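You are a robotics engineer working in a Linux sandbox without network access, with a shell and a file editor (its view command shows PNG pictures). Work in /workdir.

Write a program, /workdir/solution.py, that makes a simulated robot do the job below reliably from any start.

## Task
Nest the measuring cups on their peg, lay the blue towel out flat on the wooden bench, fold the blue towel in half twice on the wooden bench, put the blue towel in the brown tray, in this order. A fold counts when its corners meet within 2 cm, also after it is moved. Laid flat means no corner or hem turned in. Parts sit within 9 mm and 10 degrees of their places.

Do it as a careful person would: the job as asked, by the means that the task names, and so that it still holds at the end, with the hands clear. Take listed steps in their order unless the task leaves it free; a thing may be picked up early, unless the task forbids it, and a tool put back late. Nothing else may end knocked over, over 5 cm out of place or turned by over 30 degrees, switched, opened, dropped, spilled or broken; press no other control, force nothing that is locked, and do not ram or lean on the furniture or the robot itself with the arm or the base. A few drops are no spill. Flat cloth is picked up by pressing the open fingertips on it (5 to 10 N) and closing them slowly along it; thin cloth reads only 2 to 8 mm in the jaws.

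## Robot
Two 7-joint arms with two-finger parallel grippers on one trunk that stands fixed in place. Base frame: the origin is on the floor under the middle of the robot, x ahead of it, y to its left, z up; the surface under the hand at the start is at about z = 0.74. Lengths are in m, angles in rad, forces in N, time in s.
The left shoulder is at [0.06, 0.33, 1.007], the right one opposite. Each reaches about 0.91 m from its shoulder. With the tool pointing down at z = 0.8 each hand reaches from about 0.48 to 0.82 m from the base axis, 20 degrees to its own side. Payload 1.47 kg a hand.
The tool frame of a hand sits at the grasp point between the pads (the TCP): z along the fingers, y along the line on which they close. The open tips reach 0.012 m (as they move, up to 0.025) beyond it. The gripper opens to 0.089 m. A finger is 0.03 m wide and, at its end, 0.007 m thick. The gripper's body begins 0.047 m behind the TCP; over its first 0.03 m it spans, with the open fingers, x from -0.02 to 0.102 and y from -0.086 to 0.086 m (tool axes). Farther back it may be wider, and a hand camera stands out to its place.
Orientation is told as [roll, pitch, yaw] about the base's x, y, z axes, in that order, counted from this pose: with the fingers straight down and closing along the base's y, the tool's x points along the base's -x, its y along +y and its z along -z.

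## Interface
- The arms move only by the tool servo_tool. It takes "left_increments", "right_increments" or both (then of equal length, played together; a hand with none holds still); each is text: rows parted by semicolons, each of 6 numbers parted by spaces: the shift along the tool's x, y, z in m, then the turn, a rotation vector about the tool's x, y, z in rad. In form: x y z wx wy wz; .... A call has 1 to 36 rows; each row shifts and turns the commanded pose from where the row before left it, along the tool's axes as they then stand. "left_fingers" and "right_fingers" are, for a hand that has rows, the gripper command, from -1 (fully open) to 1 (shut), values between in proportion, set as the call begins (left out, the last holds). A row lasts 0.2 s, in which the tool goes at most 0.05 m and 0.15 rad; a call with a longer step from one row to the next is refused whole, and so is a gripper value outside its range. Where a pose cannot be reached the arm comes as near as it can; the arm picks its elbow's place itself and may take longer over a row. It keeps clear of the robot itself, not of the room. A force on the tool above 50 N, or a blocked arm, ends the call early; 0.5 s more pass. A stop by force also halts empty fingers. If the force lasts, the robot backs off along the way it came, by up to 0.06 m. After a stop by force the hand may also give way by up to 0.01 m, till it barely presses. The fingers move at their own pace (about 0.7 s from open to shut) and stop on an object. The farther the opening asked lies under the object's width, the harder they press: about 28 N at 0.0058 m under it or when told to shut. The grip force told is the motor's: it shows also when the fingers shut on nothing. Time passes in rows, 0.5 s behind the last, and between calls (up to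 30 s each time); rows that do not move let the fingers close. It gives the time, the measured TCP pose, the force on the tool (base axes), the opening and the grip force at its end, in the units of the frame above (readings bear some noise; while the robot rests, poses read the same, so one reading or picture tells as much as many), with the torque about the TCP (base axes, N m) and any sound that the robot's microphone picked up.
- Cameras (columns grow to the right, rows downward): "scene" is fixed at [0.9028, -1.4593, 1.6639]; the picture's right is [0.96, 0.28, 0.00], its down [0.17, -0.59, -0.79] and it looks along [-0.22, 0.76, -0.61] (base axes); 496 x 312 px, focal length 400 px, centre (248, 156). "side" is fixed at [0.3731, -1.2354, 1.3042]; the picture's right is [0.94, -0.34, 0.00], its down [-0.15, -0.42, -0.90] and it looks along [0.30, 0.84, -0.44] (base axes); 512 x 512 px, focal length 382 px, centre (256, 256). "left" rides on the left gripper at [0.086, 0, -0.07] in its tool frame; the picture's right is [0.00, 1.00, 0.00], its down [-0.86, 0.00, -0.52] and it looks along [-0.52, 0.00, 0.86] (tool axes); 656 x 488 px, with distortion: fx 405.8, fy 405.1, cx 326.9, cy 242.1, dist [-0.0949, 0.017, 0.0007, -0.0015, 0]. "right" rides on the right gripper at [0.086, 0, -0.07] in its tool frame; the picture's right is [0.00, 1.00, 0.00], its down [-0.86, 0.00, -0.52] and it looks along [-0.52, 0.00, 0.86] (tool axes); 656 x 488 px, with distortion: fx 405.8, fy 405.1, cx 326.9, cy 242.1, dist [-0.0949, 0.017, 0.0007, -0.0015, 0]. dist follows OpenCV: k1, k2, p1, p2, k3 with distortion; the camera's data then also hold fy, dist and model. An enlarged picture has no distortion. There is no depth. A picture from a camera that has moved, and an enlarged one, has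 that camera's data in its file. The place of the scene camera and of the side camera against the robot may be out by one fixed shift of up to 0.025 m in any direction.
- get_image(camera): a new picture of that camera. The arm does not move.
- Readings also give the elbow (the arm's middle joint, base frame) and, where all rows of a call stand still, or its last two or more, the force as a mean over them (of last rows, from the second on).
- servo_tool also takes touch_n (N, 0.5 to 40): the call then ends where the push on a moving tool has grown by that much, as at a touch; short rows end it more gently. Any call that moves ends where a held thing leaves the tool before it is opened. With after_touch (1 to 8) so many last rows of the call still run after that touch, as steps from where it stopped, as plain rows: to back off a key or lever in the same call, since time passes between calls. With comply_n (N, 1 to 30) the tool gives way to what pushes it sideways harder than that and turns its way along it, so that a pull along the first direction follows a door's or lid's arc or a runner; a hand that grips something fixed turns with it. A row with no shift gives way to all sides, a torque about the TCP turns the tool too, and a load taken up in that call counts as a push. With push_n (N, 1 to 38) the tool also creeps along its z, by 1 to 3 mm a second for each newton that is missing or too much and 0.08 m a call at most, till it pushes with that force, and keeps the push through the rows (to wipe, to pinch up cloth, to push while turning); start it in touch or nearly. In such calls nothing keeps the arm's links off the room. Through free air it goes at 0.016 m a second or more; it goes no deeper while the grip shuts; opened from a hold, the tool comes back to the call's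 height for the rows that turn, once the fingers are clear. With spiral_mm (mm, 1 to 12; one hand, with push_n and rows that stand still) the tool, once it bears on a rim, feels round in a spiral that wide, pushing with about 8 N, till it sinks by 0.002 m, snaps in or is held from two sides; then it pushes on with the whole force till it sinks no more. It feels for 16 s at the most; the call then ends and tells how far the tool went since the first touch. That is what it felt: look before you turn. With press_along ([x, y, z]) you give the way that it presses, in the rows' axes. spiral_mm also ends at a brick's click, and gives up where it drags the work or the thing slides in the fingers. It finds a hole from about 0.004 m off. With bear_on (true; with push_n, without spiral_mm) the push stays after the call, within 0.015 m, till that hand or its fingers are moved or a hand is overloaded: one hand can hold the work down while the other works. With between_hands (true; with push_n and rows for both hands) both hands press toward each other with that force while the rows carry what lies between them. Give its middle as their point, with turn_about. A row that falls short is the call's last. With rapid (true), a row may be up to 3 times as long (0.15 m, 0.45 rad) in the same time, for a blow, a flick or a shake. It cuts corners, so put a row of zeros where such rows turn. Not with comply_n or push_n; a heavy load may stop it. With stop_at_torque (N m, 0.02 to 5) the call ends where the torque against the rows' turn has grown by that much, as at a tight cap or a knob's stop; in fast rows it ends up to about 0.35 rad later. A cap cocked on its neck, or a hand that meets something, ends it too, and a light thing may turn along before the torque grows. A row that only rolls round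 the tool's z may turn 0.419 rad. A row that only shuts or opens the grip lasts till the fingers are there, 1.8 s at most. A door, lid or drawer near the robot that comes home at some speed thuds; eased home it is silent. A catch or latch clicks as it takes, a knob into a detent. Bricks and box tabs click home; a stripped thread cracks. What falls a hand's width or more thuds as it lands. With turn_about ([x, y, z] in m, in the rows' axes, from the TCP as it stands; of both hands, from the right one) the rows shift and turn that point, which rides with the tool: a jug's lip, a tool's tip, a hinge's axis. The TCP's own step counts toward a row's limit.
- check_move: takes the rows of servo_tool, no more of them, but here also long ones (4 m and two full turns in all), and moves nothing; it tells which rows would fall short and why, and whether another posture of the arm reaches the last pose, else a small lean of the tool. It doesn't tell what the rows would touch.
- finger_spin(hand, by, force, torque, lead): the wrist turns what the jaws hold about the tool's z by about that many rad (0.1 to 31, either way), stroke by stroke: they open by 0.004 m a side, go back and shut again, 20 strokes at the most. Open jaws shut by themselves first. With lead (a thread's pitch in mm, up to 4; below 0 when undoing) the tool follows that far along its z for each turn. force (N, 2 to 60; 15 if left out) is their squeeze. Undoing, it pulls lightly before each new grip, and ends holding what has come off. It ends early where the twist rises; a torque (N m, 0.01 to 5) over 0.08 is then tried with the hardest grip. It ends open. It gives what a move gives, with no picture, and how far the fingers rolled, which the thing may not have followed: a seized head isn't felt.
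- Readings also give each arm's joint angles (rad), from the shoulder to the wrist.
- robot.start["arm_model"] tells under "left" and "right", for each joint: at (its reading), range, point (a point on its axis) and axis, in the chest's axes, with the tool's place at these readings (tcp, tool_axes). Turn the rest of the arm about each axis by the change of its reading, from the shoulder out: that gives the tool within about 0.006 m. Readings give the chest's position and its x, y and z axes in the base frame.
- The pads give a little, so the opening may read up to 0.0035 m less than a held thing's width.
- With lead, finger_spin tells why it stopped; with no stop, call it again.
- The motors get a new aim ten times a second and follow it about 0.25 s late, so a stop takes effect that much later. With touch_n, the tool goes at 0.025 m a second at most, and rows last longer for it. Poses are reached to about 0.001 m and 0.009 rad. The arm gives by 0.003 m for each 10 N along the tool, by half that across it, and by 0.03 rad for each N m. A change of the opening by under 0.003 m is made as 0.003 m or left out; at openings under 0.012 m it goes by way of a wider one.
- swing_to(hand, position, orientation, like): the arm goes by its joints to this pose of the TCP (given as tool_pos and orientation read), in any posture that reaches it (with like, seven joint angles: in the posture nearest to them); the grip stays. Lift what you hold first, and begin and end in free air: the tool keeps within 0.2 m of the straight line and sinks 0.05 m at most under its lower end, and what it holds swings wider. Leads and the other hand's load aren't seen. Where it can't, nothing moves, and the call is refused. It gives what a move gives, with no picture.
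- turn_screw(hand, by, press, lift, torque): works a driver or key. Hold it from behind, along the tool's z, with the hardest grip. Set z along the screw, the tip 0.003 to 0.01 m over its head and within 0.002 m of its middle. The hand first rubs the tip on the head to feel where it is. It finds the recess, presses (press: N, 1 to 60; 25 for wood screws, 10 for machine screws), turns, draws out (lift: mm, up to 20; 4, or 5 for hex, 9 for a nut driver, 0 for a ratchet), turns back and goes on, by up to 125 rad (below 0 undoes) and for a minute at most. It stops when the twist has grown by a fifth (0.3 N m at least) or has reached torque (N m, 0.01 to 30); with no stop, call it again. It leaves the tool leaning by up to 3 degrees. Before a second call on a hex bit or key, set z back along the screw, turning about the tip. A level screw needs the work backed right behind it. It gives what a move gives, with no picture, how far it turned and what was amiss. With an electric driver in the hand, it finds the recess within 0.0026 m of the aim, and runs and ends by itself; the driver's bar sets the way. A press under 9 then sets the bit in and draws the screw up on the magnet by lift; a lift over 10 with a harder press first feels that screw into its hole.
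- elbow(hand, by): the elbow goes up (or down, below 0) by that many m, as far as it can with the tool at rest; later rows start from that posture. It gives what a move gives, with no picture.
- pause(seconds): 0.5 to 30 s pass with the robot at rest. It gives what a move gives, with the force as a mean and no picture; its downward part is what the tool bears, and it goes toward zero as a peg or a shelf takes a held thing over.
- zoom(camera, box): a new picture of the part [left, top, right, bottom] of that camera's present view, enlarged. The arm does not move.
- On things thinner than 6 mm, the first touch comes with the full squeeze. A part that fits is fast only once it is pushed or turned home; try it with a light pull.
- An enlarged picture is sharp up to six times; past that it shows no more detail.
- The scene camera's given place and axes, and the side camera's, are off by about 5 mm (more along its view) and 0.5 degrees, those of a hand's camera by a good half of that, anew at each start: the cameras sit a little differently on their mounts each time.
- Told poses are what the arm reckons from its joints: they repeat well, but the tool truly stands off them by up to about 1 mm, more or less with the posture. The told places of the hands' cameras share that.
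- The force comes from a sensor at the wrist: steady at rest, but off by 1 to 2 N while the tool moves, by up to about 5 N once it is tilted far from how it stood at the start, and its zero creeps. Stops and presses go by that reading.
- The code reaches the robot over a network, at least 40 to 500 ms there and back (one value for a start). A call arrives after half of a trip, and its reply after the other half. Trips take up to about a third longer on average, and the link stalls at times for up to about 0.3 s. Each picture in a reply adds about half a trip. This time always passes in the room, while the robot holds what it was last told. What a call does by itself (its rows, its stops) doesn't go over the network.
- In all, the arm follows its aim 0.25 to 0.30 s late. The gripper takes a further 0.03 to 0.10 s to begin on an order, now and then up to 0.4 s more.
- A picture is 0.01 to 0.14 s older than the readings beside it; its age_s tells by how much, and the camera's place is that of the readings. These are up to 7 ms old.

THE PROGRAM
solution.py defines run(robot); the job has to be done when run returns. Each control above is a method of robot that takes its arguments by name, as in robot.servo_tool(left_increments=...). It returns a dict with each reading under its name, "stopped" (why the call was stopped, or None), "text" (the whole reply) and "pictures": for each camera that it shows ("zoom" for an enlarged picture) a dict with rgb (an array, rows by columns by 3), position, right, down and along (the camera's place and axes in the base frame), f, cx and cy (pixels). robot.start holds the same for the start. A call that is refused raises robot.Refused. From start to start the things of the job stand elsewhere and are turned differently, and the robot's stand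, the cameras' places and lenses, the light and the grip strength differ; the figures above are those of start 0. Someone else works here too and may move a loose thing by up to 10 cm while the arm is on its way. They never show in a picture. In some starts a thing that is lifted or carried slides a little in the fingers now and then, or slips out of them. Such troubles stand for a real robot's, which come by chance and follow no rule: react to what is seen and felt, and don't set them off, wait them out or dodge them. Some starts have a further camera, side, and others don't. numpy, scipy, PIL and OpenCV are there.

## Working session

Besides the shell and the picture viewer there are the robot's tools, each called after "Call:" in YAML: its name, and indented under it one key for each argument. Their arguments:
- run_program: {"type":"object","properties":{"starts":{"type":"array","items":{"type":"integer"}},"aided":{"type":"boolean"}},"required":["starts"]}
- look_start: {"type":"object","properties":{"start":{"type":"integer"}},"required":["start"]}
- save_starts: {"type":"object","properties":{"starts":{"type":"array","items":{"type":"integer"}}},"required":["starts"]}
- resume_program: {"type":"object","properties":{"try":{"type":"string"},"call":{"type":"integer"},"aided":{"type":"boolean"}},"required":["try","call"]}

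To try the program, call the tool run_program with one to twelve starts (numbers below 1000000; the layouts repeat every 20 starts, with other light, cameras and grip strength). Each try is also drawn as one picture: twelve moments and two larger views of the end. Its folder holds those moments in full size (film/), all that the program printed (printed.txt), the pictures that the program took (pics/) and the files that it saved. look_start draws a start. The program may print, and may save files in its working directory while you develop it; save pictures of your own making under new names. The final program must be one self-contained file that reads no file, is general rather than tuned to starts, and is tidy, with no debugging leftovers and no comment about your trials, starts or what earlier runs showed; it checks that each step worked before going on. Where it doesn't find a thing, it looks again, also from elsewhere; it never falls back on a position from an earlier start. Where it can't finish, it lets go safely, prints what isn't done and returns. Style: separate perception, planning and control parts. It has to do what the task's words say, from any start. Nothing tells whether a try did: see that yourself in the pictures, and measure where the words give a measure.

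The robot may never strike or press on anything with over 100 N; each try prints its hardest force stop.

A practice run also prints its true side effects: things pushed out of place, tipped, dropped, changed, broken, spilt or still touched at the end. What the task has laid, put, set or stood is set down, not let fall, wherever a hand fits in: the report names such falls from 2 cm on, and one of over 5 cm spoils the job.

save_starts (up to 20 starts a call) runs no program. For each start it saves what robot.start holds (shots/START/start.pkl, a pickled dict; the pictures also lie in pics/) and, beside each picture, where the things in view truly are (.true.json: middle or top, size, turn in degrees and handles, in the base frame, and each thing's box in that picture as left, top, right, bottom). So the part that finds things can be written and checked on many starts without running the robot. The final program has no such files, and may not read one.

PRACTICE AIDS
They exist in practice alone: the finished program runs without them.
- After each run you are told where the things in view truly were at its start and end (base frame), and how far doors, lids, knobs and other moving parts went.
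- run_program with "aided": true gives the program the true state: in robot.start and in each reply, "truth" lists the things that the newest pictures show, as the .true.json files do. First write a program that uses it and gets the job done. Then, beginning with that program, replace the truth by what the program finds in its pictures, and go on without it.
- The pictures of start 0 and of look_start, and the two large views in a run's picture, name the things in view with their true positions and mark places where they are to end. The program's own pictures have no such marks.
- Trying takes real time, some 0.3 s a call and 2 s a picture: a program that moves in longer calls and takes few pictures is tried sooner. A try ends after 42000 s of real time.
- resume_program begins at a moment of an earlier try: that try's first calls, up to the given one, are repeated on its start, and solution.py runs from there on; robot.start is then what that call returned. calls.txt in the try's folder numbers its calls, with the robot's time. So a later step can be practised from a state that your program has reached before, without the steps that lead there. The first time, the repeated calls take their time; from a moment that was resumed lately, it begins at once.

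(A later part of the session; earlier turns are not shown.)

View /workdir/tmp/all_scene.png

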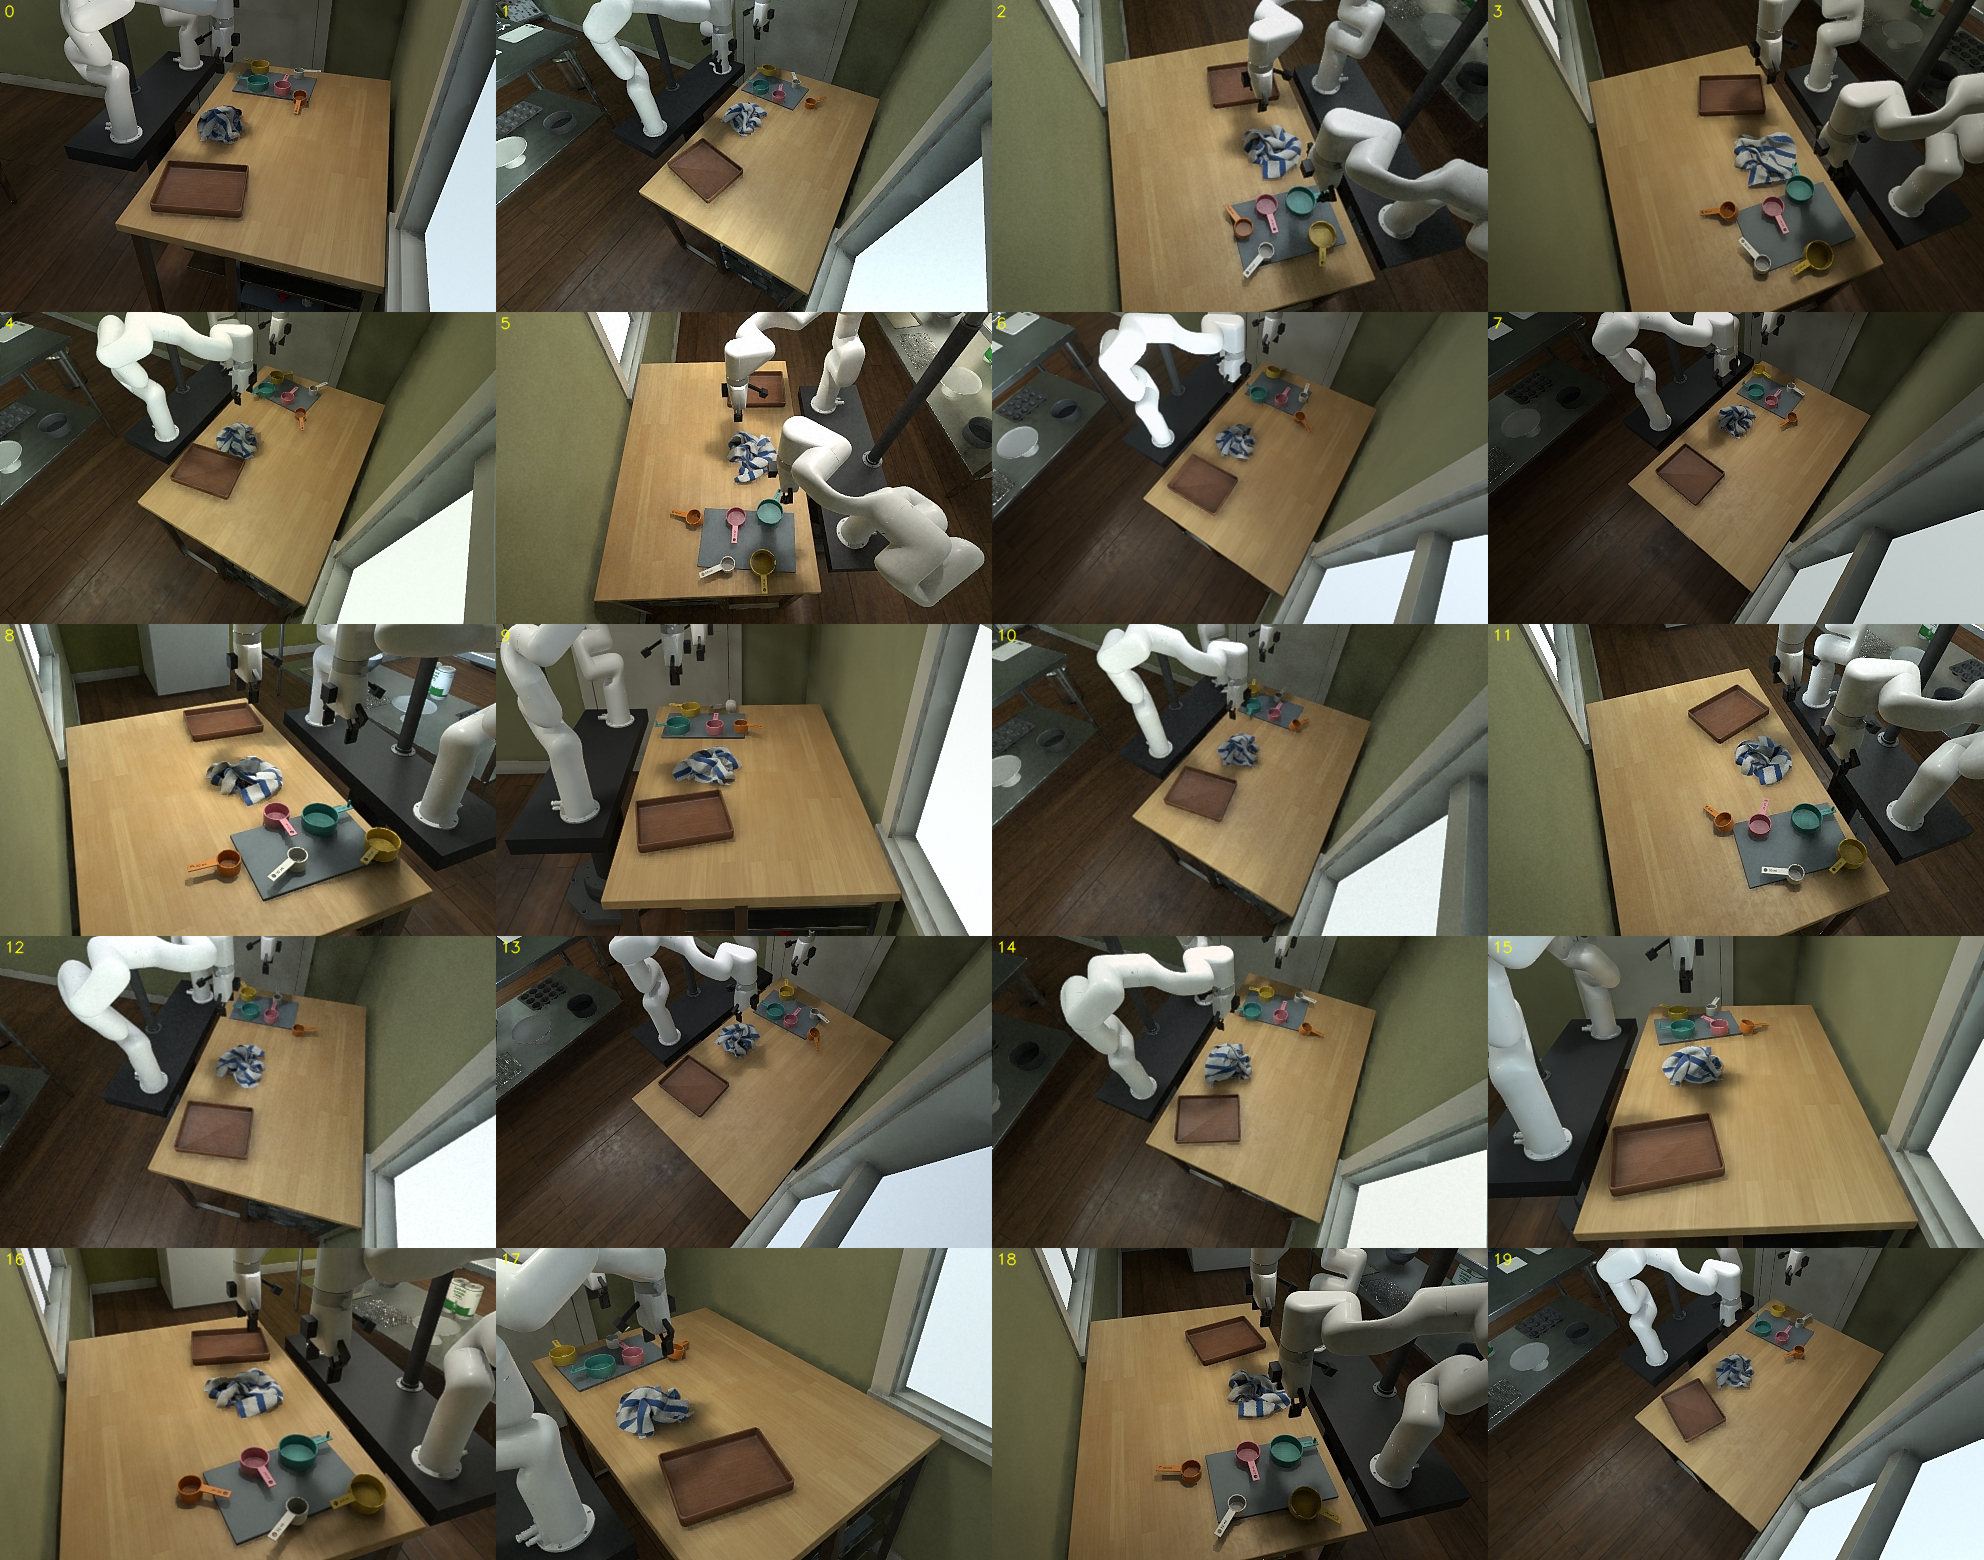

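View /workdir/tmp/all_left.png

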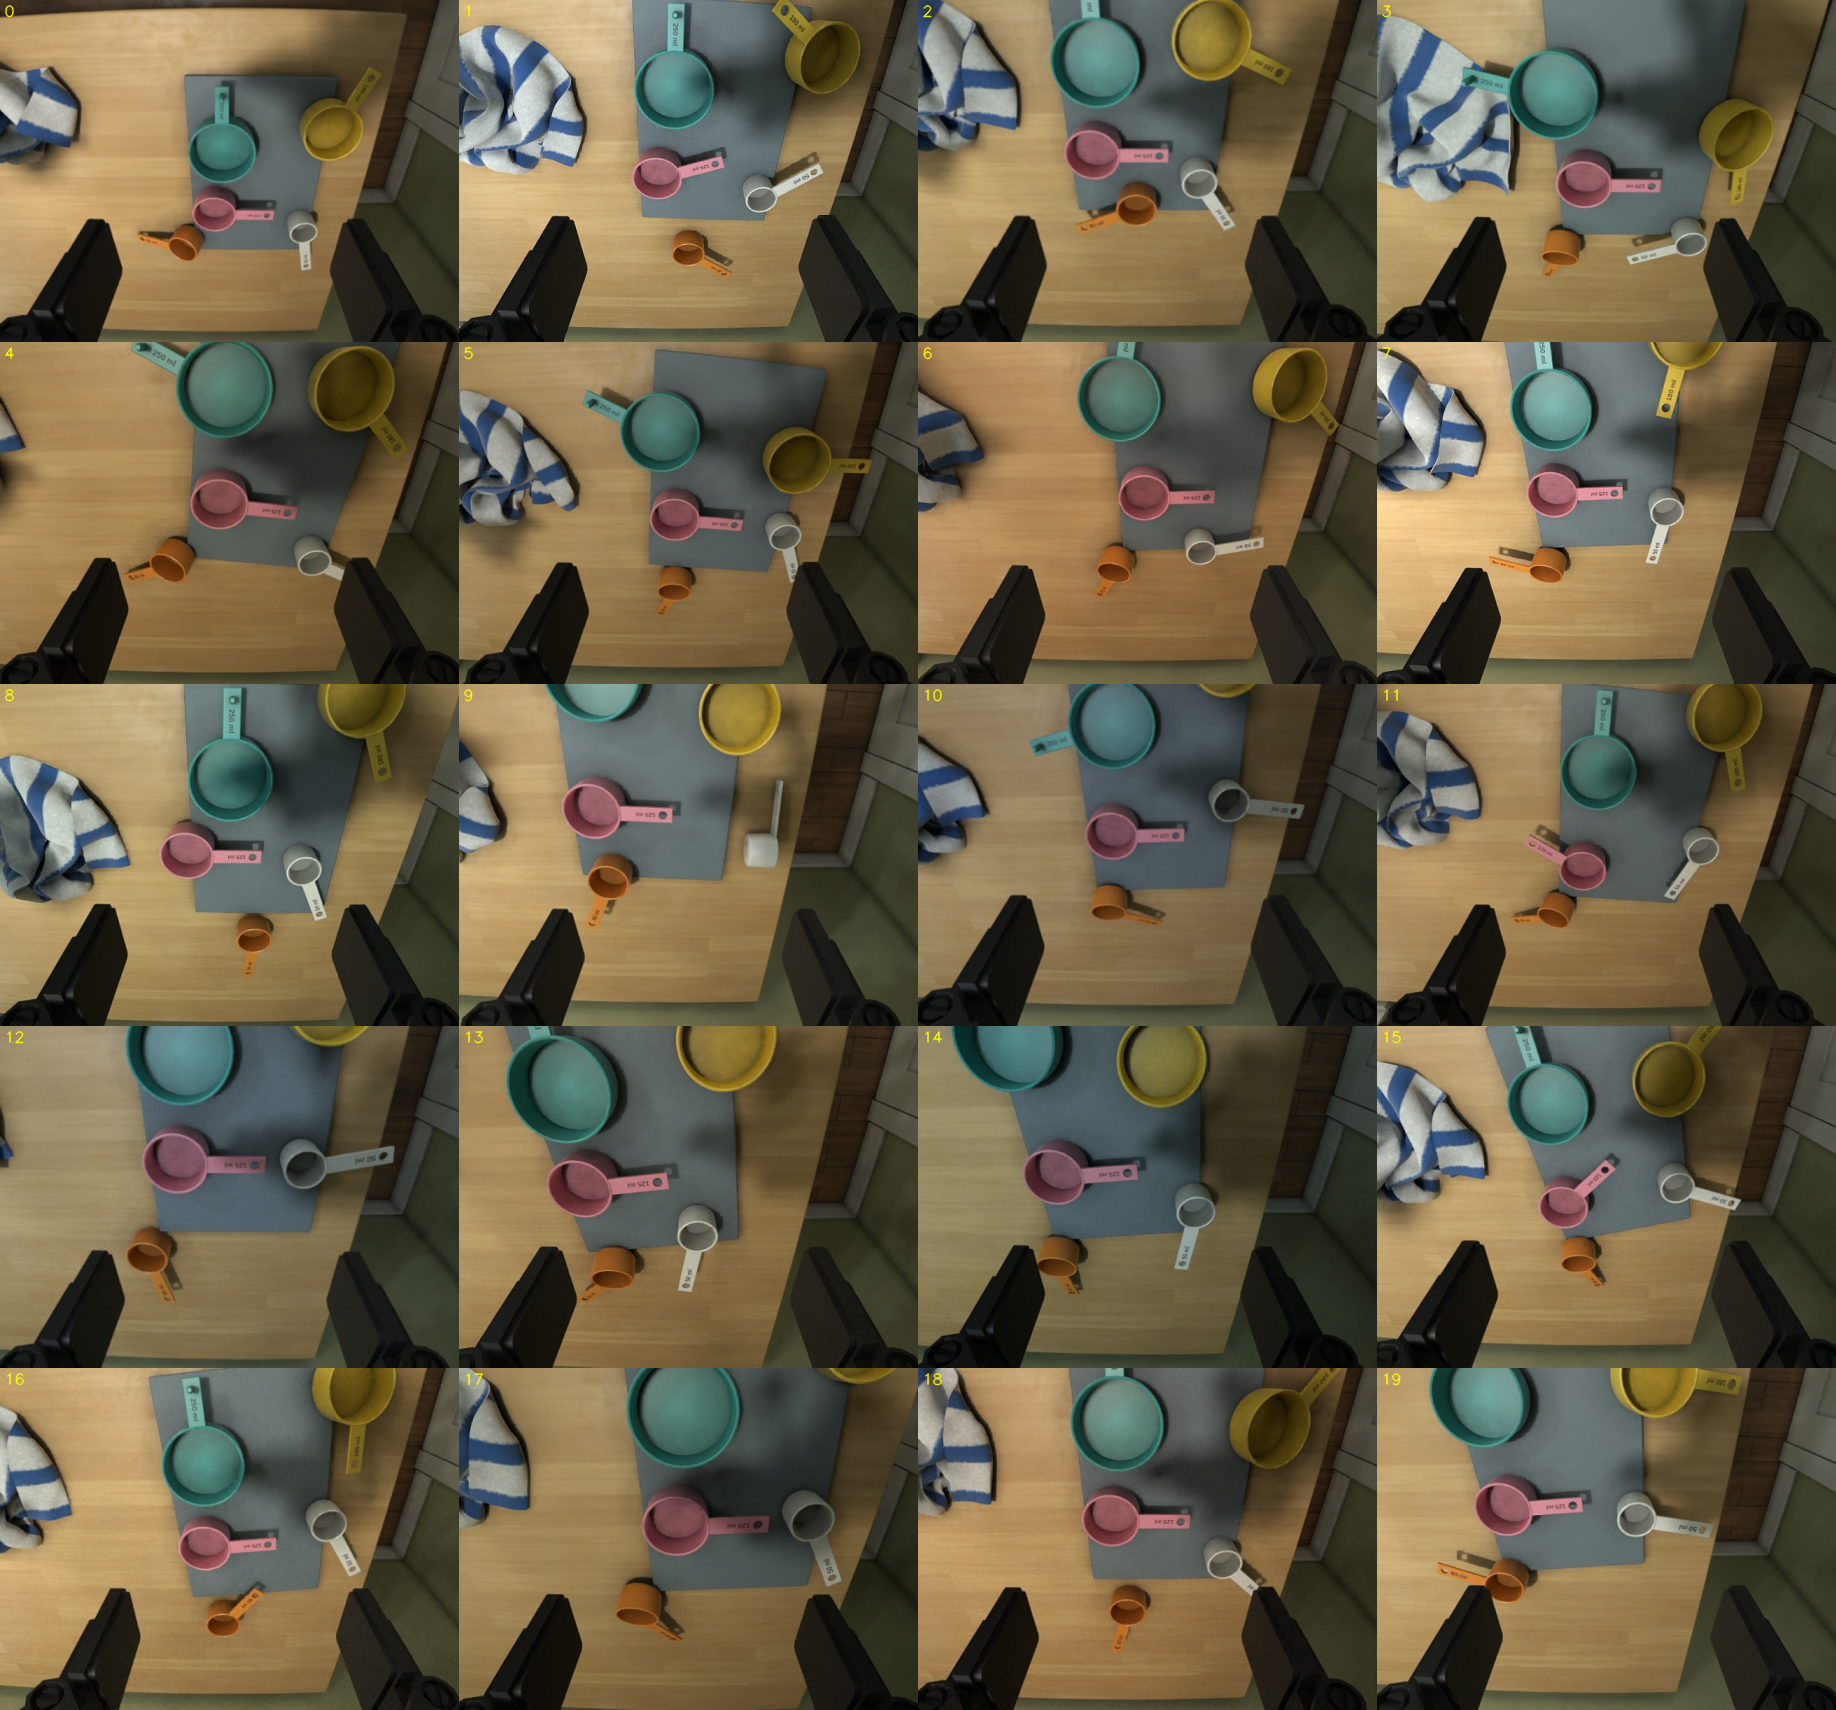

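View /workdir/tmp/all_right.png

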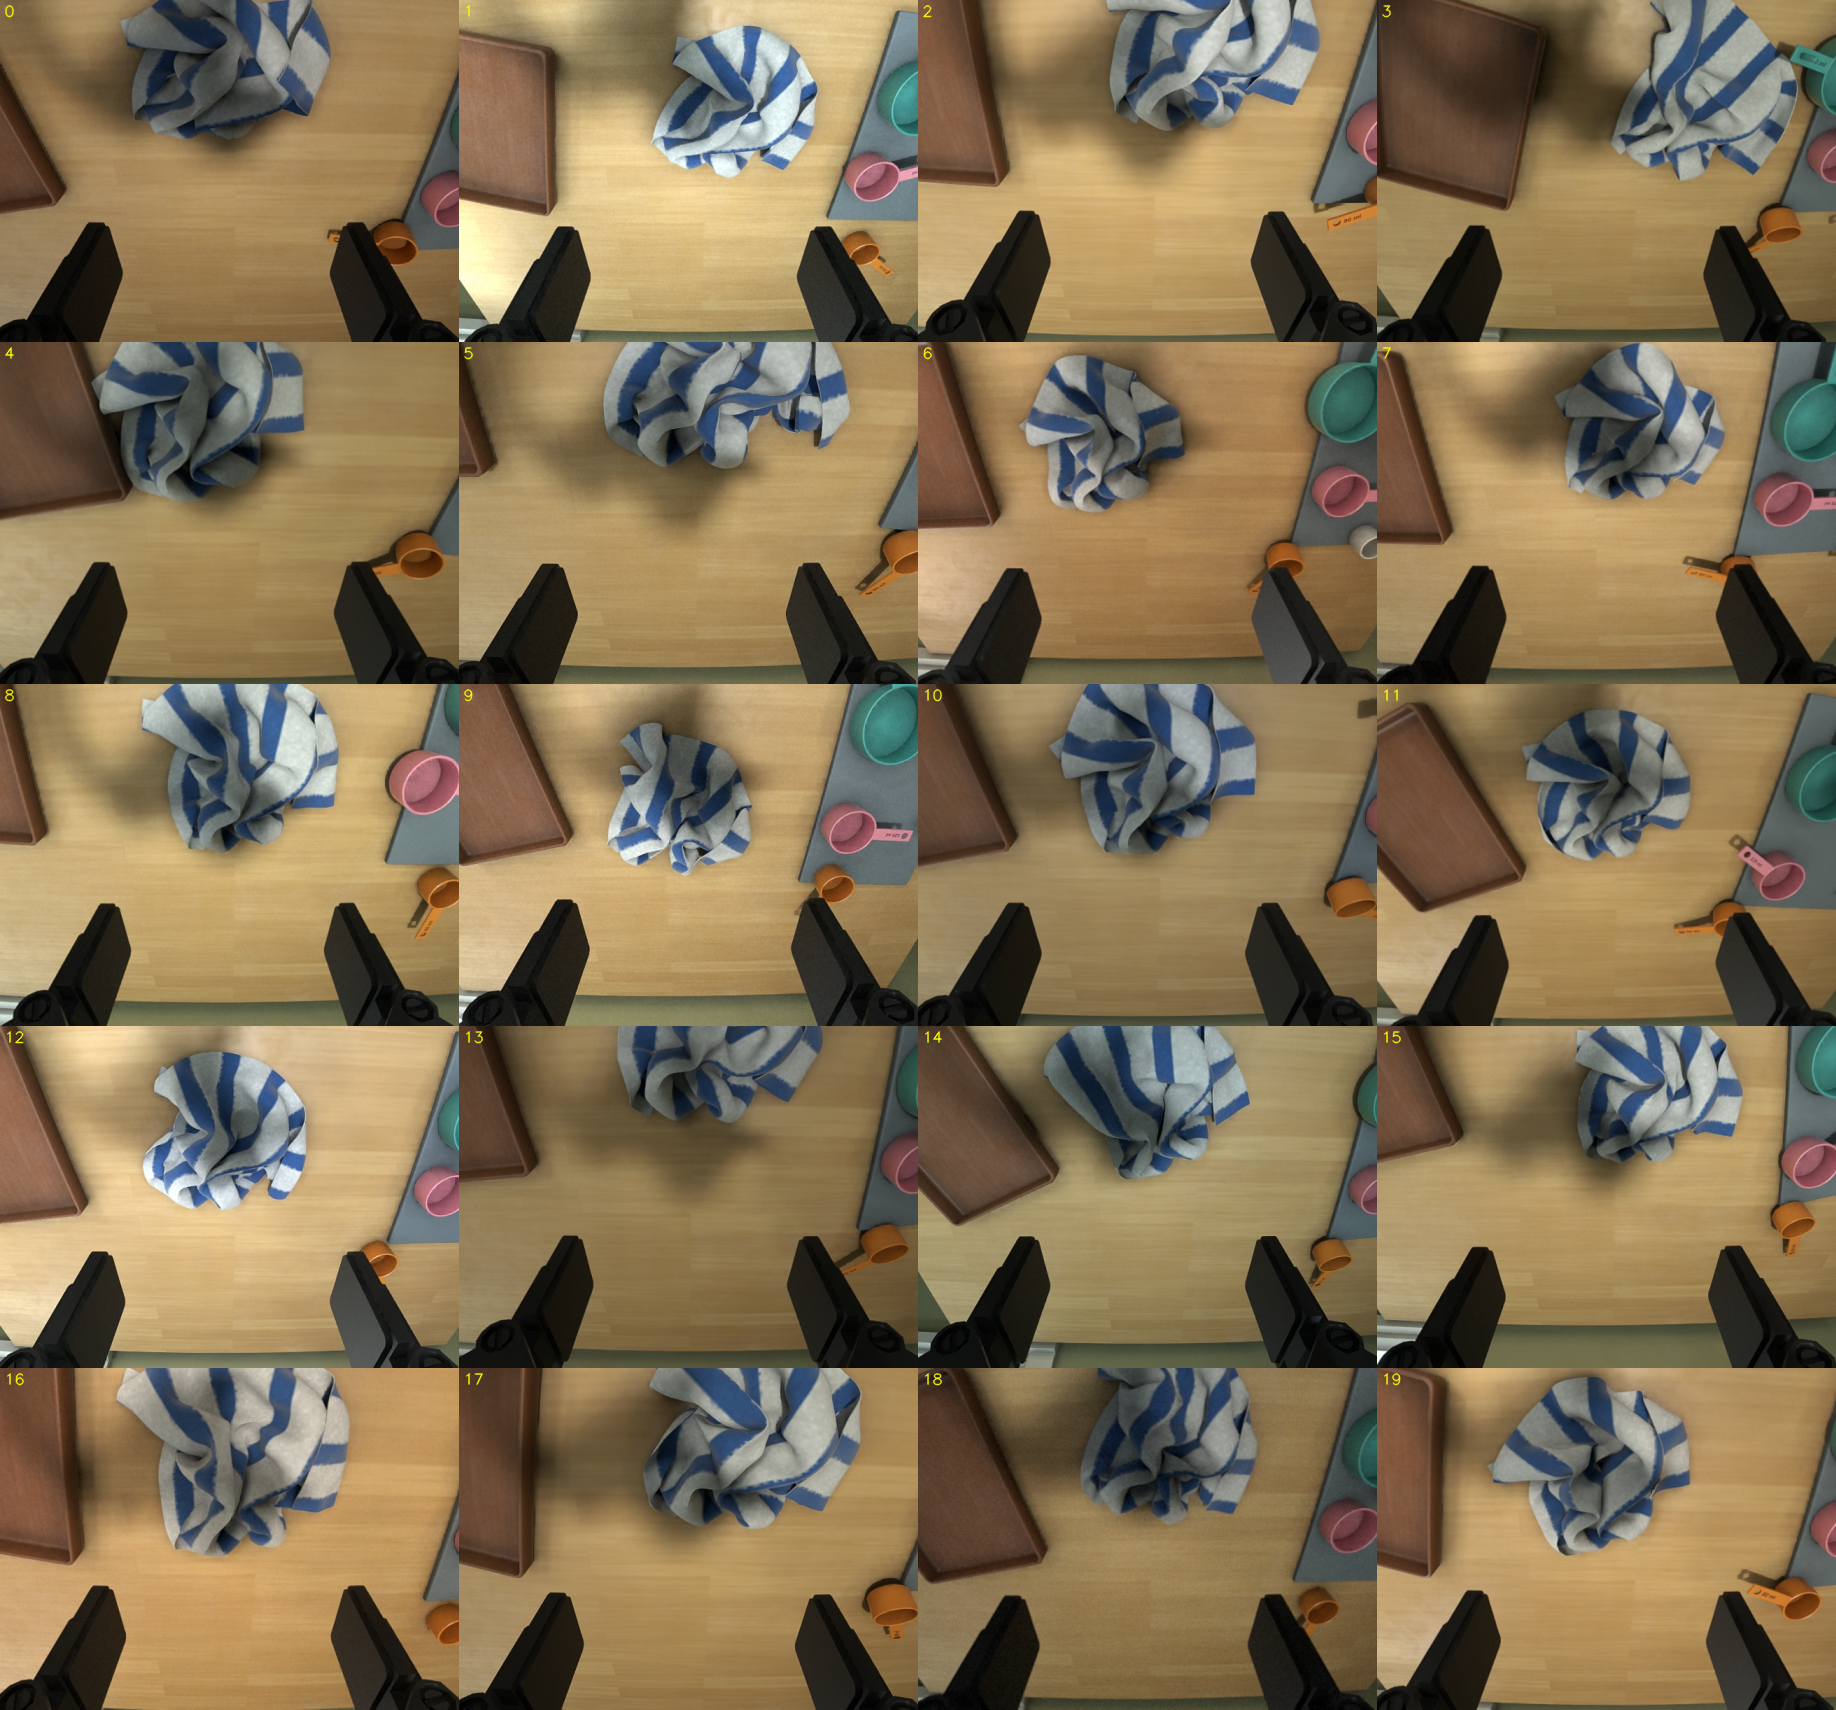

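```bash
cd /workdir; python3 -c "
import pickle, json, numpy as np
np.set_printoptions(precision=3,suppress=True,linewidth=200)
for s in range(20):
    d=pickle.load(open(f'shots/{s}/start.pkl','rb'))
    p=d['pictures']
    print(s,d['left_tool_pos'],d['right_tool_pos'],d['left_orientation'],d['chest position'],list(p.keys()))
    print('   scene',p['scene']['position'],p['scene']['f'],p['scene']['rgb'].shape,'side',(p['side']['position'],p['side']['f'],p['side']['rgb'].shape) if 'side' in p else None)
    print('   left',p['left']['f'],p['left']['cx'],p['left']['cy'],p['left'].get('dist'),p['left']['rgb'].shape, p['left']['position']-np.array(d['left_tool_pos']), p['left']['along'],'| right',p['right']['f'],p['right']['position']-np.array(d['right_tool_pos']))
    print('   ',d['left_joint angles'],d['right_joint angles'])
"
```

```text
0 [0.3455, 0.1849, 1.1053] [0.431, -0.1695, 1.0186] [0.0, 0.0, 0.002] [0.0002, 0.0, 1.0071] ['scene', 'right', 'left', 'side']
   scene [ 0.903 -1.459  1.664] 399.9 (312, 496, 3) side (array([ 0.373, -1.235,  1.304]), 381.5, (512, 512, 3))
   left 405.8 326.9 242.1 [-0.095  0.017  0.001 -0.002  0.   ] (488, 656, 3) [-0.087 -0.     0.07 ] [ 0.517  0.002 -0.856] | right 405.8 [-0.087 -0.     0.071]
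    [0.909, -0.557, -0.309, 2.126, -0.161, 1.552, -2.492] [1.442, -0.422, -0.881, 2.14, -0.333, 1.295, -2.443]
1 [0.38, 0.2631, 1.086] [0.3816, -0.0871, 1.0903] [0.0, -0.002, 0.0] [-0.0, 0.0, 1.007] ['scene', 'right', 'left', 'side']
   scene [ 0.948 -0.9    1.686] 240.1 (312, 496, 3) side (array([ 0.547, -1.165,  1.351]), 379.7, (512, 512, 3))
   left 405.8 326.9 242.1 [-0.095  0.017  0.001 -0.002  0.   ] (488, 656, 3) [-0.087 -0.001  0.07 ] [ 0.518 -0.002 -0.855] | right 405.8 [-0.087 -0.     0.071]
    [1.435, -0.862, -0.757, 2.135, -0.553, 1.689, -2.332] [0.81, -0.257, -0.14, 1.951, -0.037, 1.443, -2.463]
2 [0.3922, 0.2457, 1.058] [0.4469, -0.119, 1.0039] [0.0, -0.002, 0.002] [-0.0001, -0.0001, 1.0069] ['scene', 'right', 'left', 'side']
   scene [0.704 0.573 1.876] 333.1 (312, 496, 3) side (array([ 0.791, -1.25 ,  1.137]), 411.6, (512, 512, 3))
   left 405.8 326.9 242.1 [-0.095  0.017  0.001 -0.002  0.   ] (488, 656, 3) [-0.086 -0.001  0.07 ] [ 0.518  0.001 -0.855] | right 405.8 [-0.086 -0.     0.071]
    [1.422, -0.792, -0.803, 2.187, -0.539, 1.569, -2.346] [0.641, -0.117, -0.136, 2.061, -0.016, 1.197, -2.63]
3 [0.4053, 0.2221, 1.035] [0.4328, -0.1646, 1.0658] [-0.002, 0.002, 0.002] [0.0, -0.0, 1.0071] ['scene', 'right', 'left', 'side']
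   scene [0.838 0.618 1.826] 328.9 (312, 496, 3) side (array([ 0.802, -1.224,  1.271]), 428.8, (512, 512, 3))
   left 405.8 326.9 242.1 [-0.095  0.017  0.001 -0.002  0.   ] (488, 656, 3) [-0.086  0.001  0.07 ] [ 0.516 -0.001 -0.857] | right 405.8 [-0.086  0.     0.071]
    [0.654, -0.417, -0.293, 2.232, -0.119, 1.312, -2.726] [1.484, -0.421, -0.871, 2.002, -0.325, 1.426, -2.433]
4 [0.4049, 0.224, 1.0439] [0.4358, -0.1559, 1.0189] [0.002, 0.0, 0.0] [0.0, 0.0002, 1.007] ['scene', 'right', 'left', 'side']
   scene [ 0.895 -0.912  1.725] 246.9 (312, 496, 3) side (array([ 0.603, -1.274,  1.128]), 363.6, (512, 512, 3))
   left 405.8 326.9 242.1 [-0.095  0.017  0.001 -0.002  0.   ] (488, 656, 3) [-0.087 -0.     0.07 ] [ 0.518  0.002 -0.855] | right 405.8 [-0.087 -0.     0.072]
    [0.646, -0.421, -0.284, 2.211, -0.119, 1.339, -2.73] [1.45, -0.363, -0.887, 2.108, -0.291, 1.281, -2.459]
5 [0.3646, 0.2848, 1.0826] [0.493, -0.0774, 1.0108] [0.0, 0.0, 0.0] [-0.0, 0.0001, 1.007] ['scene', 'right', 'left', 'side']
   scene [0.505 0.663 1.874] 297.5 (312, 496, 3) side (array([ 0.436, -1.212,  1.173]), 349.9, (512, 512, 3))
   left 405.8 326.9 242.1 [-0.095  0.017  0.001 -0.002  0.   ] (488, 656, 3) [-0.086 -0.     0.07 ] [ 0.517 -0.    -0.856] | right 405.8 [-0.087 -0.     0.071]
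    [1.393, -0.948, -0.724, 2.183, -0.578, 1.733, -2.332] [0.162, 0.086, 0.382, 1.819, -0.035, 1.243, -2.588]
6 [0.3857, 0.2556, 1.0906] [0.3868, -0.0612, 1.097] [0.0, 0.0, 0.0] [0.0, -0.0001, 1.007] ['scene', 'right', 'left', 'side']
   scene [ 0.849 -0.712  1.87 ] 235.1 (312, 496, 3) side (array([ 0.687, -1.186,  1.255]), 386.3, (512, 512, 3))
   left 405.8 326.9 242.1 [-0.095  0.017  0.001 -0.002  0.   ] (488, 656, 3) [-0.086  0.     0.07 ] [ 0.517 -0.001 -0.856] | right 405.8 [-0.086  0.     0.071]
    [1.326, -0.747, -0.723, 2.114, -0.466, 1.628, -2.417] [0.632, -0.183, 0.049, 1.866, 0.009, 1.461, -2.463]
7 [0.3841, 0.257, 1.0959] [0.3811, -0.0901, 1.0727] [0.004, -0.002, 0.002] [0.0001, -0.0001, 1.0071] ['scene', 'right', 'left', 'side']
   scene [ 0.936 -0.733  1.853] 234.4 (312, 496, 3) side (array([-0.039, -1.921,  1.215]), 694.7, (512, 512, 3))
   left 405.8 326.9 242.1 [-0.095  0.017  0.001 -0.002  0.   ] (488, 656, 3) [-0.086  0.     0.07 ] [ 0.519  0.004 -0.855] | right 405.8 [-0.087  0.001  0.072]
    [1.447, -0.826, -0.757, 2.093, -0.538, 1.696, -2.337] [0.796, -0.269, -0.133, 2.012, -0.035, 1.395, -2.468]
8 [0.3953, 0.2409, 1.058] [0.5068, -0.0687, 1.0433] [0.0, 0.0, 0.0] [0.0, -0.0002, 1.0071] ['scene', 'right', 'left', 'side']
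   scene [0.913 0.913 1.524] 386.4 (312, 496, 3) side (array([ 0.464, -1.184,  1.265]), 366.5, (512, 512, 3))
   left 405.8 326.9 242.1 [-0.095  0.017  0.001 -0.002  0.   ] (488, 656, 3) [-0.087  0.     0.07 ] [ 0.517 -0.001 -0.856] | right 405.8 [-0.086 -0.     0.07 ]
    [1.328, -0.705, -0.764, 2.183, -0.466, 1.515, -2.416] [0.091, 0.148, 0.478, 1.66, -0.07, 1.351, -2.564]
9 [0.4486, 0.315, 1.0549] [0.3863, -0.066, 1.1057] [0.0, 0.0, 0.0] [-0.0001, -0.0, 1.007] ['scene', 'right', 'left', 'side']
   scene [ 0.556 -1.469  1.65 ] 428.6 (312, 496, 3) side (array([0.022, 0.871, 1.351]), 514.9, (512, 512, 3))
   left 405.8 326.9 242.1 [-0.095  0.017  0.001 -0.002  0.   ] (488, 656, 3) [-0.086  0.001  0.07 ] [ 0.518  0.001 -0.856] | right 405.8 [-0.087  0.     0.071]
    [0.92, -0.433, -0.719, 2.093, -0.284, 1.391, -2.841] [0.653, -0.192, 0.024, 1.85, 0.005, 1.484, -2.464]
10 [0.3837, 0.2596, 1.082] [0.444, -0.1332, 1.0285] [0.0, 0.0, 0.0] [-0.0, -0.0001, 1.0069] ['scene', 'right', 'left', 'side']
   scene [ 0.893 -0.896  1.745] 238.6 (312, 496, 3) side (array([ 0.647, -1.605,  1.27 ]), 556.1, (512, 512, 3))
   left 405.8 326.9 242.1 [-0.095  0.017  0.001 -0.002  0.   ] (488, 656, 3) [-0.09   0.     0.068] [ 0.517  0.    -0.856] | right 405.8 [-0.087 -0.     0.071]
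    [0.593, -0.525, -0.283, 2.176, -0.141, 1.473, -2.779] [0.951, -0.18, -0.442, 2.039, -0.079, 1.264, -2.601]
11 [0.3924, 0.2442, 1.0975] [0.3837, -0.0776, 1.0806] [0.002, 0.002, -0.002] [0.0001, 0.0001, 1.0071] ['scene', 'right', 'left', 'side']
   scene [0.828 0.719 1.788] 340.1 (312, 496, 3) side (array([ 0.885, -1.516,  1.32 ]), 608.4, (512, 512, 3))
   left 405.8 326.9 242.1 [-0.095  0.017  0.001 -0.002  0.   ] (488, 656, 3) [-0.084  0.     0.068] [ 0.515  0.002 -0.857] | right 405.8 [-0.086  0.     0.071]
    [1.201, -0.621, -0.66, 2.077, -0.365, 1.583, -2.508] [0.742, -0.232, -0.07, 1.958, -0.016, 1.414, -2.466]
12 [0.4506, 0.2863, 1.0195] [0.3719, -0.1234, 1.0811] [0.0, 0.0, 0.002] [0.0, 0.0001, 1.0072] ['scene', 'right', 'left', 'side']
   scene [ 0.674 -0.936  1.758] 264.0 (312, 496, 3) side (array([ 0.884, -1.224,  1.138]), 420.9, (512, 512, 3))
   left 405.8 326.9 242.1 [-0.095  0.017  0.001 -0.002  0.   ] (488, 656, 3) [-0.087 -0.     0.07 ] [ 0.517  0.002 -0.856] | right 405.8 [-0.086 -0.     0.071]
    [1.285, -0.564, -0.951, 2.161, -0.461, 1.356, -2.621] [1.063, -0.387, -0.386, 2.063, -0.143, 1.44, -2.419]
13 [0.4298, 0.3167, 1.0069] [0.4488, -0.1126, 1.0283] [0.0, -0.002, -0.002] [-0.0001, 0.0002, 1.0069] ['scene', 'right', 'left', 'side']
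   scene [ 0.974 -0.71   1.85 ] 246.8 (312, 496, 3) side (array([ 0.294, -1.228,  1.149]), 359.1, (512, 512, 3))
   left 405.8 326.9 242.1 [-0.095  0.017  0.001 -0.002  0.   ] (488, 656, 3) [-0.087  0.001  0.07 ] [ 0.517  0.001 -0.856] | right 405.8 [-0.087  0.     0.071]
    [-0.892, -0.532, 0.771, 2.271, 0.377, 1.292, 2.836] [0.618, -0.113, -0.101, 1.99, -0.014, 1.265, -2.623]
14 [0.4525, 0.4533, 1.0237] [0.3889, -0.0464, 1.0854] [0.0, 0.0, -0.002] [-0.0002, 0.0001, 1.007] ['scene', 'right', 'left', 'side']
   scene [ 0.722 -0.668  1.868] 256.6 (312, 496, 3) side (array([ 0.79 , -1.363,  1.52 ]), 594.6, (512, 512, 3))
   left 405.8 326.9 242.1 [-0.095  0.017  0.001 -0.002  0.   ] (488, 656, 3) [-0.086  0.     0.07 ] [ 0.517 -0.003 -0.856] | right 405.8 [-0.086  0.     0.071]
    [-1.347, -0.387, 0.899, 2.103, 0.312, 1.302, 2.567] [0.642, -0.15, 0.063, 1.866, 0.01, 1.428, -2.438]
15 [0.391, 0.3637, 1.0896] [0.4619, -0.0246, 1.0943] [0.0, 0.0, 0.0] [-0.0001, -0.0002, 1.0072] ['scene', 'right', 'left', 'side']
   scene [ 0.545 -1.056  1.497] 349.4 (312, 496, 3) side (array([ 0.643, -1.861,  1.504]), 703.4, (512, 512, 3))
   left 405.8 326.9 242.1 [-0.095  0.017  0.001 -0.002  0.   ] (488, 656, 3) [-0.087  0.     0.07 ] [ 0.517  0.001 -0.856] | right 405.8 [-0.087  0.     0.071]
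    [-1.091, -0.695, 0.668, 2.129, 0.408, 1.59, 2.604] [0.466, 0.099, 0.197, 1.559, -0.019, 1.485, -2.478]
16 [0.3957, 0.2397, 1.0633] [0.4381, -0.1485, 0.9997] [0.0, 0.0, 0.0] [0.0, -0.0002, 1.0068] ['scene', 'right', 'left', 'side']
   scene [0.799 0.87  1.535] 392.6 (312, 496, 3) side (array([ 0.071, -1.096,  1.33 ]), 381.1, (512, 512, 3))
   left 405.8 326.9 242.1 [-0.095  0.017  0.001 -0.002  0.   ] (488, 656, 3) [-0.087 -0.     0.07 ] [ 0.517 -0.    -0.856] | right 405.8 [-0.086 -0.001  0.071]
    [0.623, -0.469, -0.284, 2.192, -0.129, 1.403, -2.751] [1.457, -0.319, -0.906, 2.138, -0.267, 1.216, -2.471]
17 [0.4364, 0.2364, 1.0035] [0.441, -0.1409, 0.998] [0.0, 0.0, 0.0] [-0.0, -0.0001, 1.007] ['scene', 'right', 'left', 'side']
   scene [ 0.024 -0.985  1.498] 387.8 (312, 496, 3) side (array([ 0.699, -1.605,  1.204]), 560.6, (512, 512, 3))
   left 405.8 326.9 242.1 [-0.095  0.017  0.001 -0.002  0.   ] (488, 656, 3) [-0.086  0.     0.07 ] [ 0.517  0.001 -0.856] | right 405.8 [-0.086  0.001  0.071]
    [1.344, -0.536, -0.918, 2.217, -0.435, 1.299, -2.515] [1.166, -0.213, -0.654, 2.129, -0.14, 1.187, -2.566]
18 [0.398, 0.2368, 1.0507] [0.3743, -0.1162, 1.0681] [0.002, 0.0, 0.0] [-0.0, 0.0, 1.0068] ['scene', 'right', 'left', 'side']
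   scene [0.67  0.794 1.69 ] 351.0 (312, 496, 3) side (array([ 0.584, -1.214,  1.346]), 402.4, (512, 512, 3))
   left 405.8 326.9 242.1 [-0.095  0.017  0.001 -0.002  0.   ] (488, 656, 3) [-0.086 -0.     0.07 ] [ 0.517  0.001 -0.856] | right 405.8 [-0.086 -0.     0.071]
    [0.632, -0.459, -0.29, 2.22, -0.131, 1.367, -2.745] [0.827, -0.342, -0.192, 2.089, -0.065, 1.389, -2.482]
19 [0.4706, 0.3639, 1.0528] [0.4498, -0.1081, 1.0334] [0.0, 0.0, 0.0] [0.0, -0.0001, 1.007] ['scene', 'right', 'left', 'side']
   scene [ 1.006 -0.724  1.818] 237.8 (312, 496, 3) side (array([ 0.768, -1.185,  1.253]), 388.7, (512, 512, 3))
   left 405.8 326.9 242.1 [-0.095  0.017  0.001 -0.002  0.   ] (488, 656, 3) [-0.086  0.     0.07 ] [ 0.517  0.001 -0.856] | right 405.8 [-0.086  0.     0.071]
    [-1.061, -0.363, 0.829, 2.026, 0.271, 1.374, 2.822] [0.525, -0.101, -0.007, 1.962, 0.0, 1.281, -2.623]
```

```bash
mkdir -p /workdir/dev; cd /workdir; cat > dev/base.py <<'E'
import time, pickle
import numpy as np, cv2
from scipy.spatial.transform import Rotation as Rot
np.set_printoptions(precision=4, suppress=True, linewidth=200)
DOWN = np.diag([-1.0, 1.0, -1.0])
def rot_from_rpy(rpy): return Rot.from_euler('xyz', rpy).as_matrix() @ DOWN
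def rpy_from_rot(R): return Rot.from_matrix(R @ DOWN).as_euler('xyz')
def down(yaw=0.0, pitch=0.0, roll=0.0): return rot_from_rpy([roll, pitch, yaw])
class Ctl:
    def __init__(s, robot):
        s.r = robot; s.last = robot.start
    def pose(s, h):
        return np.array(s.last[h+'_tool_pos']), rot_from_rpy(s.last[h+'_orientation'])
    def rows(s, p0, R0, p1, R1, n):
        out=[]; rv=Rot.from_matrix(R0.T@R1).as_rotvec()/n; R=R0
        for i in range(n):
            out.append(np.r_[R.T@((p1-p0)/n), rv]); R=R@Rot.from_rotvec(rv).as_matrix()
        return out
    def move(s, h, p, R=None, step=0.04, turn=0.14, fingers=None, **kw):
        p0,R0=s.pose(h); R=R0 if R is None else R; p=np.array(p,float)
        n=int(max(1,np.ceil(np.linalg.norm(p-p0)/step),np.ceil(Rot.from_matrix(R0.T@R).magnitude()/turn)))
        rows=s.rows(p0,R0,p,R,n)
        for i in range(0,n,36):
            a={h+'_increments':'; '.join(' '.join('%.6f'%v for v in r) for r in rows[i:i+36])}
            if fingers is not None: a[h+'_fingers']=fingers
            t=time.time(); s.last=s.r.servo_tool(**a,**kw)
            print('move',h,p,'->',s.last[h+'_tool_pos'],s.last[h+'_orientation'],'F',s.last[h+'_contact_force'],'op',s.last[h+'_opening'],s.last['stopped'],list(s.last.get('pictures',{}).keys()),'t',s.last['time'],'wall %.1f'%(time.time()-t))
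        return s.last
E
cat dev/base.py > solution.py; cat >> solution.py <<'E'
def run(robot):
    c=Ctl(robot)
    print([m for m in dir(robot) if not m.startswith('_')])
    T={t['name']:t for t in robot.start['truth']}
    print(T.keys())
    r=c.move('left',[0.42,0.2,0.98],down(0,0.5))
    print(r['text']); print(r.keys())
    t=time.time(); r=robot.get_image(camera='left'); print(r['text'], time.time()-t); print(r.keys())
    t=time.time(); r=robot.zoom(camera='left',box=[200,100,450,300]); print(r['text'], time.time()-t, {k:(v if k!='rgb' else v.shape) for k,v in r['pictures']['zoom'].items()})
    r=c.move('left',[0.36,0.175,0.88],down(0,0.0))
    r=robot.get_image(camera='left')
    r=c.move('left',[0.36,0.23,0.86],down(-np.pi/2,0.0))
    r=robot.get_image(camera='left')
    r=c.move('left',[0.36,0.33,1.05],down(0,0.0))
    r=c.move('right',[0.412,-0.174,0.85],down(0,0.0))
    r=c.move('right',[0.412,-0.174,0.775],down(0,0.0))
    r=c.move('right',[0.412,-0.174,0.775],down(0,0.0),fingers=1)
    r=c.move('right',[0.45,-0.174,1.25],down(0,0.0))
    print(r['text'])
    r=robot.get_image(camera='side'); print(r['truth'])
    r=robot.get_image(camera='scene')
    r=robot.zoom(camera='side',box=[50,50,300,300])
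E
```

```text
(no output)
```

Call:
run_program:
  starts: [0]
  aided: true

```text
start 0: the program ran to its end; ended at 16 s after 15 calls; force stops 0; side effects: none; picture: runs/002_start0/film.png
truly, at the start (base frame, m): teal measuring cup middle [0.438, 0.175, 0.784], turned -91.0 degrees; yellow measuring cup middle [0.403, 0.354, 0.772], turned -114.0 degrees; pink measuring cup middle [0.585, 0.193, 0.772], turned 179.0 degrees; orange measuring cup middle [0.678, 0.066, 0.756], turned 1.0 degrees; white measuring cup middle [0.668, 0.331, 0.772], turned 101.0 degrees; blue towel middle [0.412, -0.174, 0.765], its own corners [[0.491, -0.258, 0.741], [0.449, -0.118, 0.76], [0.411, -0.122, 0.815], [0.359, -0.29, 0.742]], 22% lying open; wooden bench top [0.665, -0.16, 0.74], turned -90.0 degrees; linen tray top [0.472, -0.551, 0.746], turned -80.0 degrees; cup board middle [0.535, 0.232, 0.746], turned -91.0 degrees
truly, at the end (base frame, m): teal measuring cup middle [0.438, 0.175, 0.784], turned -91.0 degrees; yellow measuring cup middle [0.403, 0.354, 0.772], turned -114.0 degrees; pink measuring cup middle [0.585, 0.193, 0.772], turned 179.0 degrees; orange measuring cup middle [0.678, 0.066, 0.756], turned 1.0 degrees; white measuring cup middle [0.668, 0.331, 0.772], turned 101.0 degrees; blue towel middle [0.413, -0.174, 0.762], its own corners [[0.491, -0.257, 0.741], [0.45, -0.118, 0.755], [0.413, -0.139, 0.77], [0.352, -0.286, 0.741]], 22% lying open; wooden bench top [0.665, -0.16, 0.74], turned -90.0 degrees; linen tray top [0.472, -0.551, 0.746], turned -80.0 degrees; cup board middle [0.535, 0.232, 0.746], turned -91.0 degrees
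.2, 0.6] op 0.0888 None [] t 11.8 wall 2.5
move right [ 0.412 -0.174  0.775] -> [0.4114, -0.1733, 0.7751] [0.002, -0.002, 0.002] F [-0.1, 0.0, 1.0] op 0.0612 None [] t 12.6 wall 4.1
move right [ 0.45  -0.174  1.25 ] -> [0.4492, -0.1732, 1.25] [-0.003, -0.005, -0.002] F [0.0, -0.2, 0.0] op 0.0 None [] t 15.8 wall 7.7
time: 15.8
left_tool_pos: [0.3593, 0.3308, 1.0503]
left_orientation: [-0.003, -0.005, 0.0]
left_contact_force: [0.0, 0.1, 0.1]
left_moment: [-0.01, 0.0, -0.01]
left_opening: 0.0888
left_gripper_force: 0.0
left_joint angles: [1.717, -1.442, -0.737, 2.239, -0.88, 2.086, -2.08]
left_elbow: [0.1371, 0.607, 1.083]
right_tool_pos: [0.4492, -0.1732, 1.25]
right_orientation: [-0.003, -0.005, -0.002]
right_contact_force: [0.0, -0.2, 0.0]
right_moment: [0.04, -0.01, 0.0]
right_opening: 0.0
right_gripper_force: 22.8
right_joint angles: [1.452, -0.007, -1.058, 1.204, -0.012, 1.937, -2.751]
right_elbow: [0.1081, -0.3121, 1.3]
right joints allow a turn about the tool's z of: [5.76, -0.175]
chest position: [0.0002, 0.0001, 1.0071]
chest axes: [[1.0, 0.0, 0.0], [0.0, 1.0, 0.0], [0.0, 0.0, 1.0]]
[{'name': 'teal measuring cup', 'centre': [0.438, 0.175, 0.784], 'size': [0.104, 0.155, 0.064], 'yaw': -91.0, 'tilt': 0, 'foot_top_z': [0.752, 0.816]}, {'name': 'yellow measuring cup', 'centre': [0.403, 0.354, 0.772], 'size': [0.09, 0.148, 0.04], 'yaw': -114.0, 'tilt': 0, 'foot_top_z': [0.752, 0.792]}, {'name': 'pink measuring cup', 'centre': [0.585, 0.193, 0.772], 'size': [0.076, 0.141, 0.04], 'yaw': 179.0, 'tilt': 0, 'foot_top_z': [0.752, 0.792]}, {'name': 'orange measuring cup', 'centre': [0.678, 0.066, 0.756], 'size': [0.063, 0.135, 0.04], 'yaw': 1.0, 'tilt': 19, 'foot_top_z': [0.714, 0.798]}, {'name': 'white measuring cup', 'centre': [0.668, 0.331, 0.772], 'size': [0.052, 0.129,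 0.04], 'yaw': 101.0, 'tilt': 0, 'foot_top_z': [0.752, 0.792]}, {'name': 'blue towel', 'centre': [0.413, -0.174, 0.762], 'corners': [[0.341, -0.075, 0.753], [0.352, -0.286, 0.741], [0.482, -0.269, 0.743], [0.465, -0.087, 0.757]], 'top_z': 0.816, 'own_corners': [[0.491, -0.257, 0.741], [0.45, -0.118, 0.755], [0.413, -0.139, 0.77], [0.352, -0.286, 0.741]], 'lies_open': 0.22}, {'name': 'wooden bench', 'top': [0.665, -0.16, 0.74], 'size': [1.18, 0.78], 'yaw': -90.0}, {'name': 'linen tray', 'top': [0.472, -0.551, 0.746], 'size': [0.213, 0.278], 'yaw': -80.0}, {'name': 'cup board', 'centre': [0.535, 0.232, 0.746], 'size': [0.23, 0.36, 0.012], 'yaw': -91.0, 'tilt': 0, 'foot_top_z': [0.74, 0.752]}]
```

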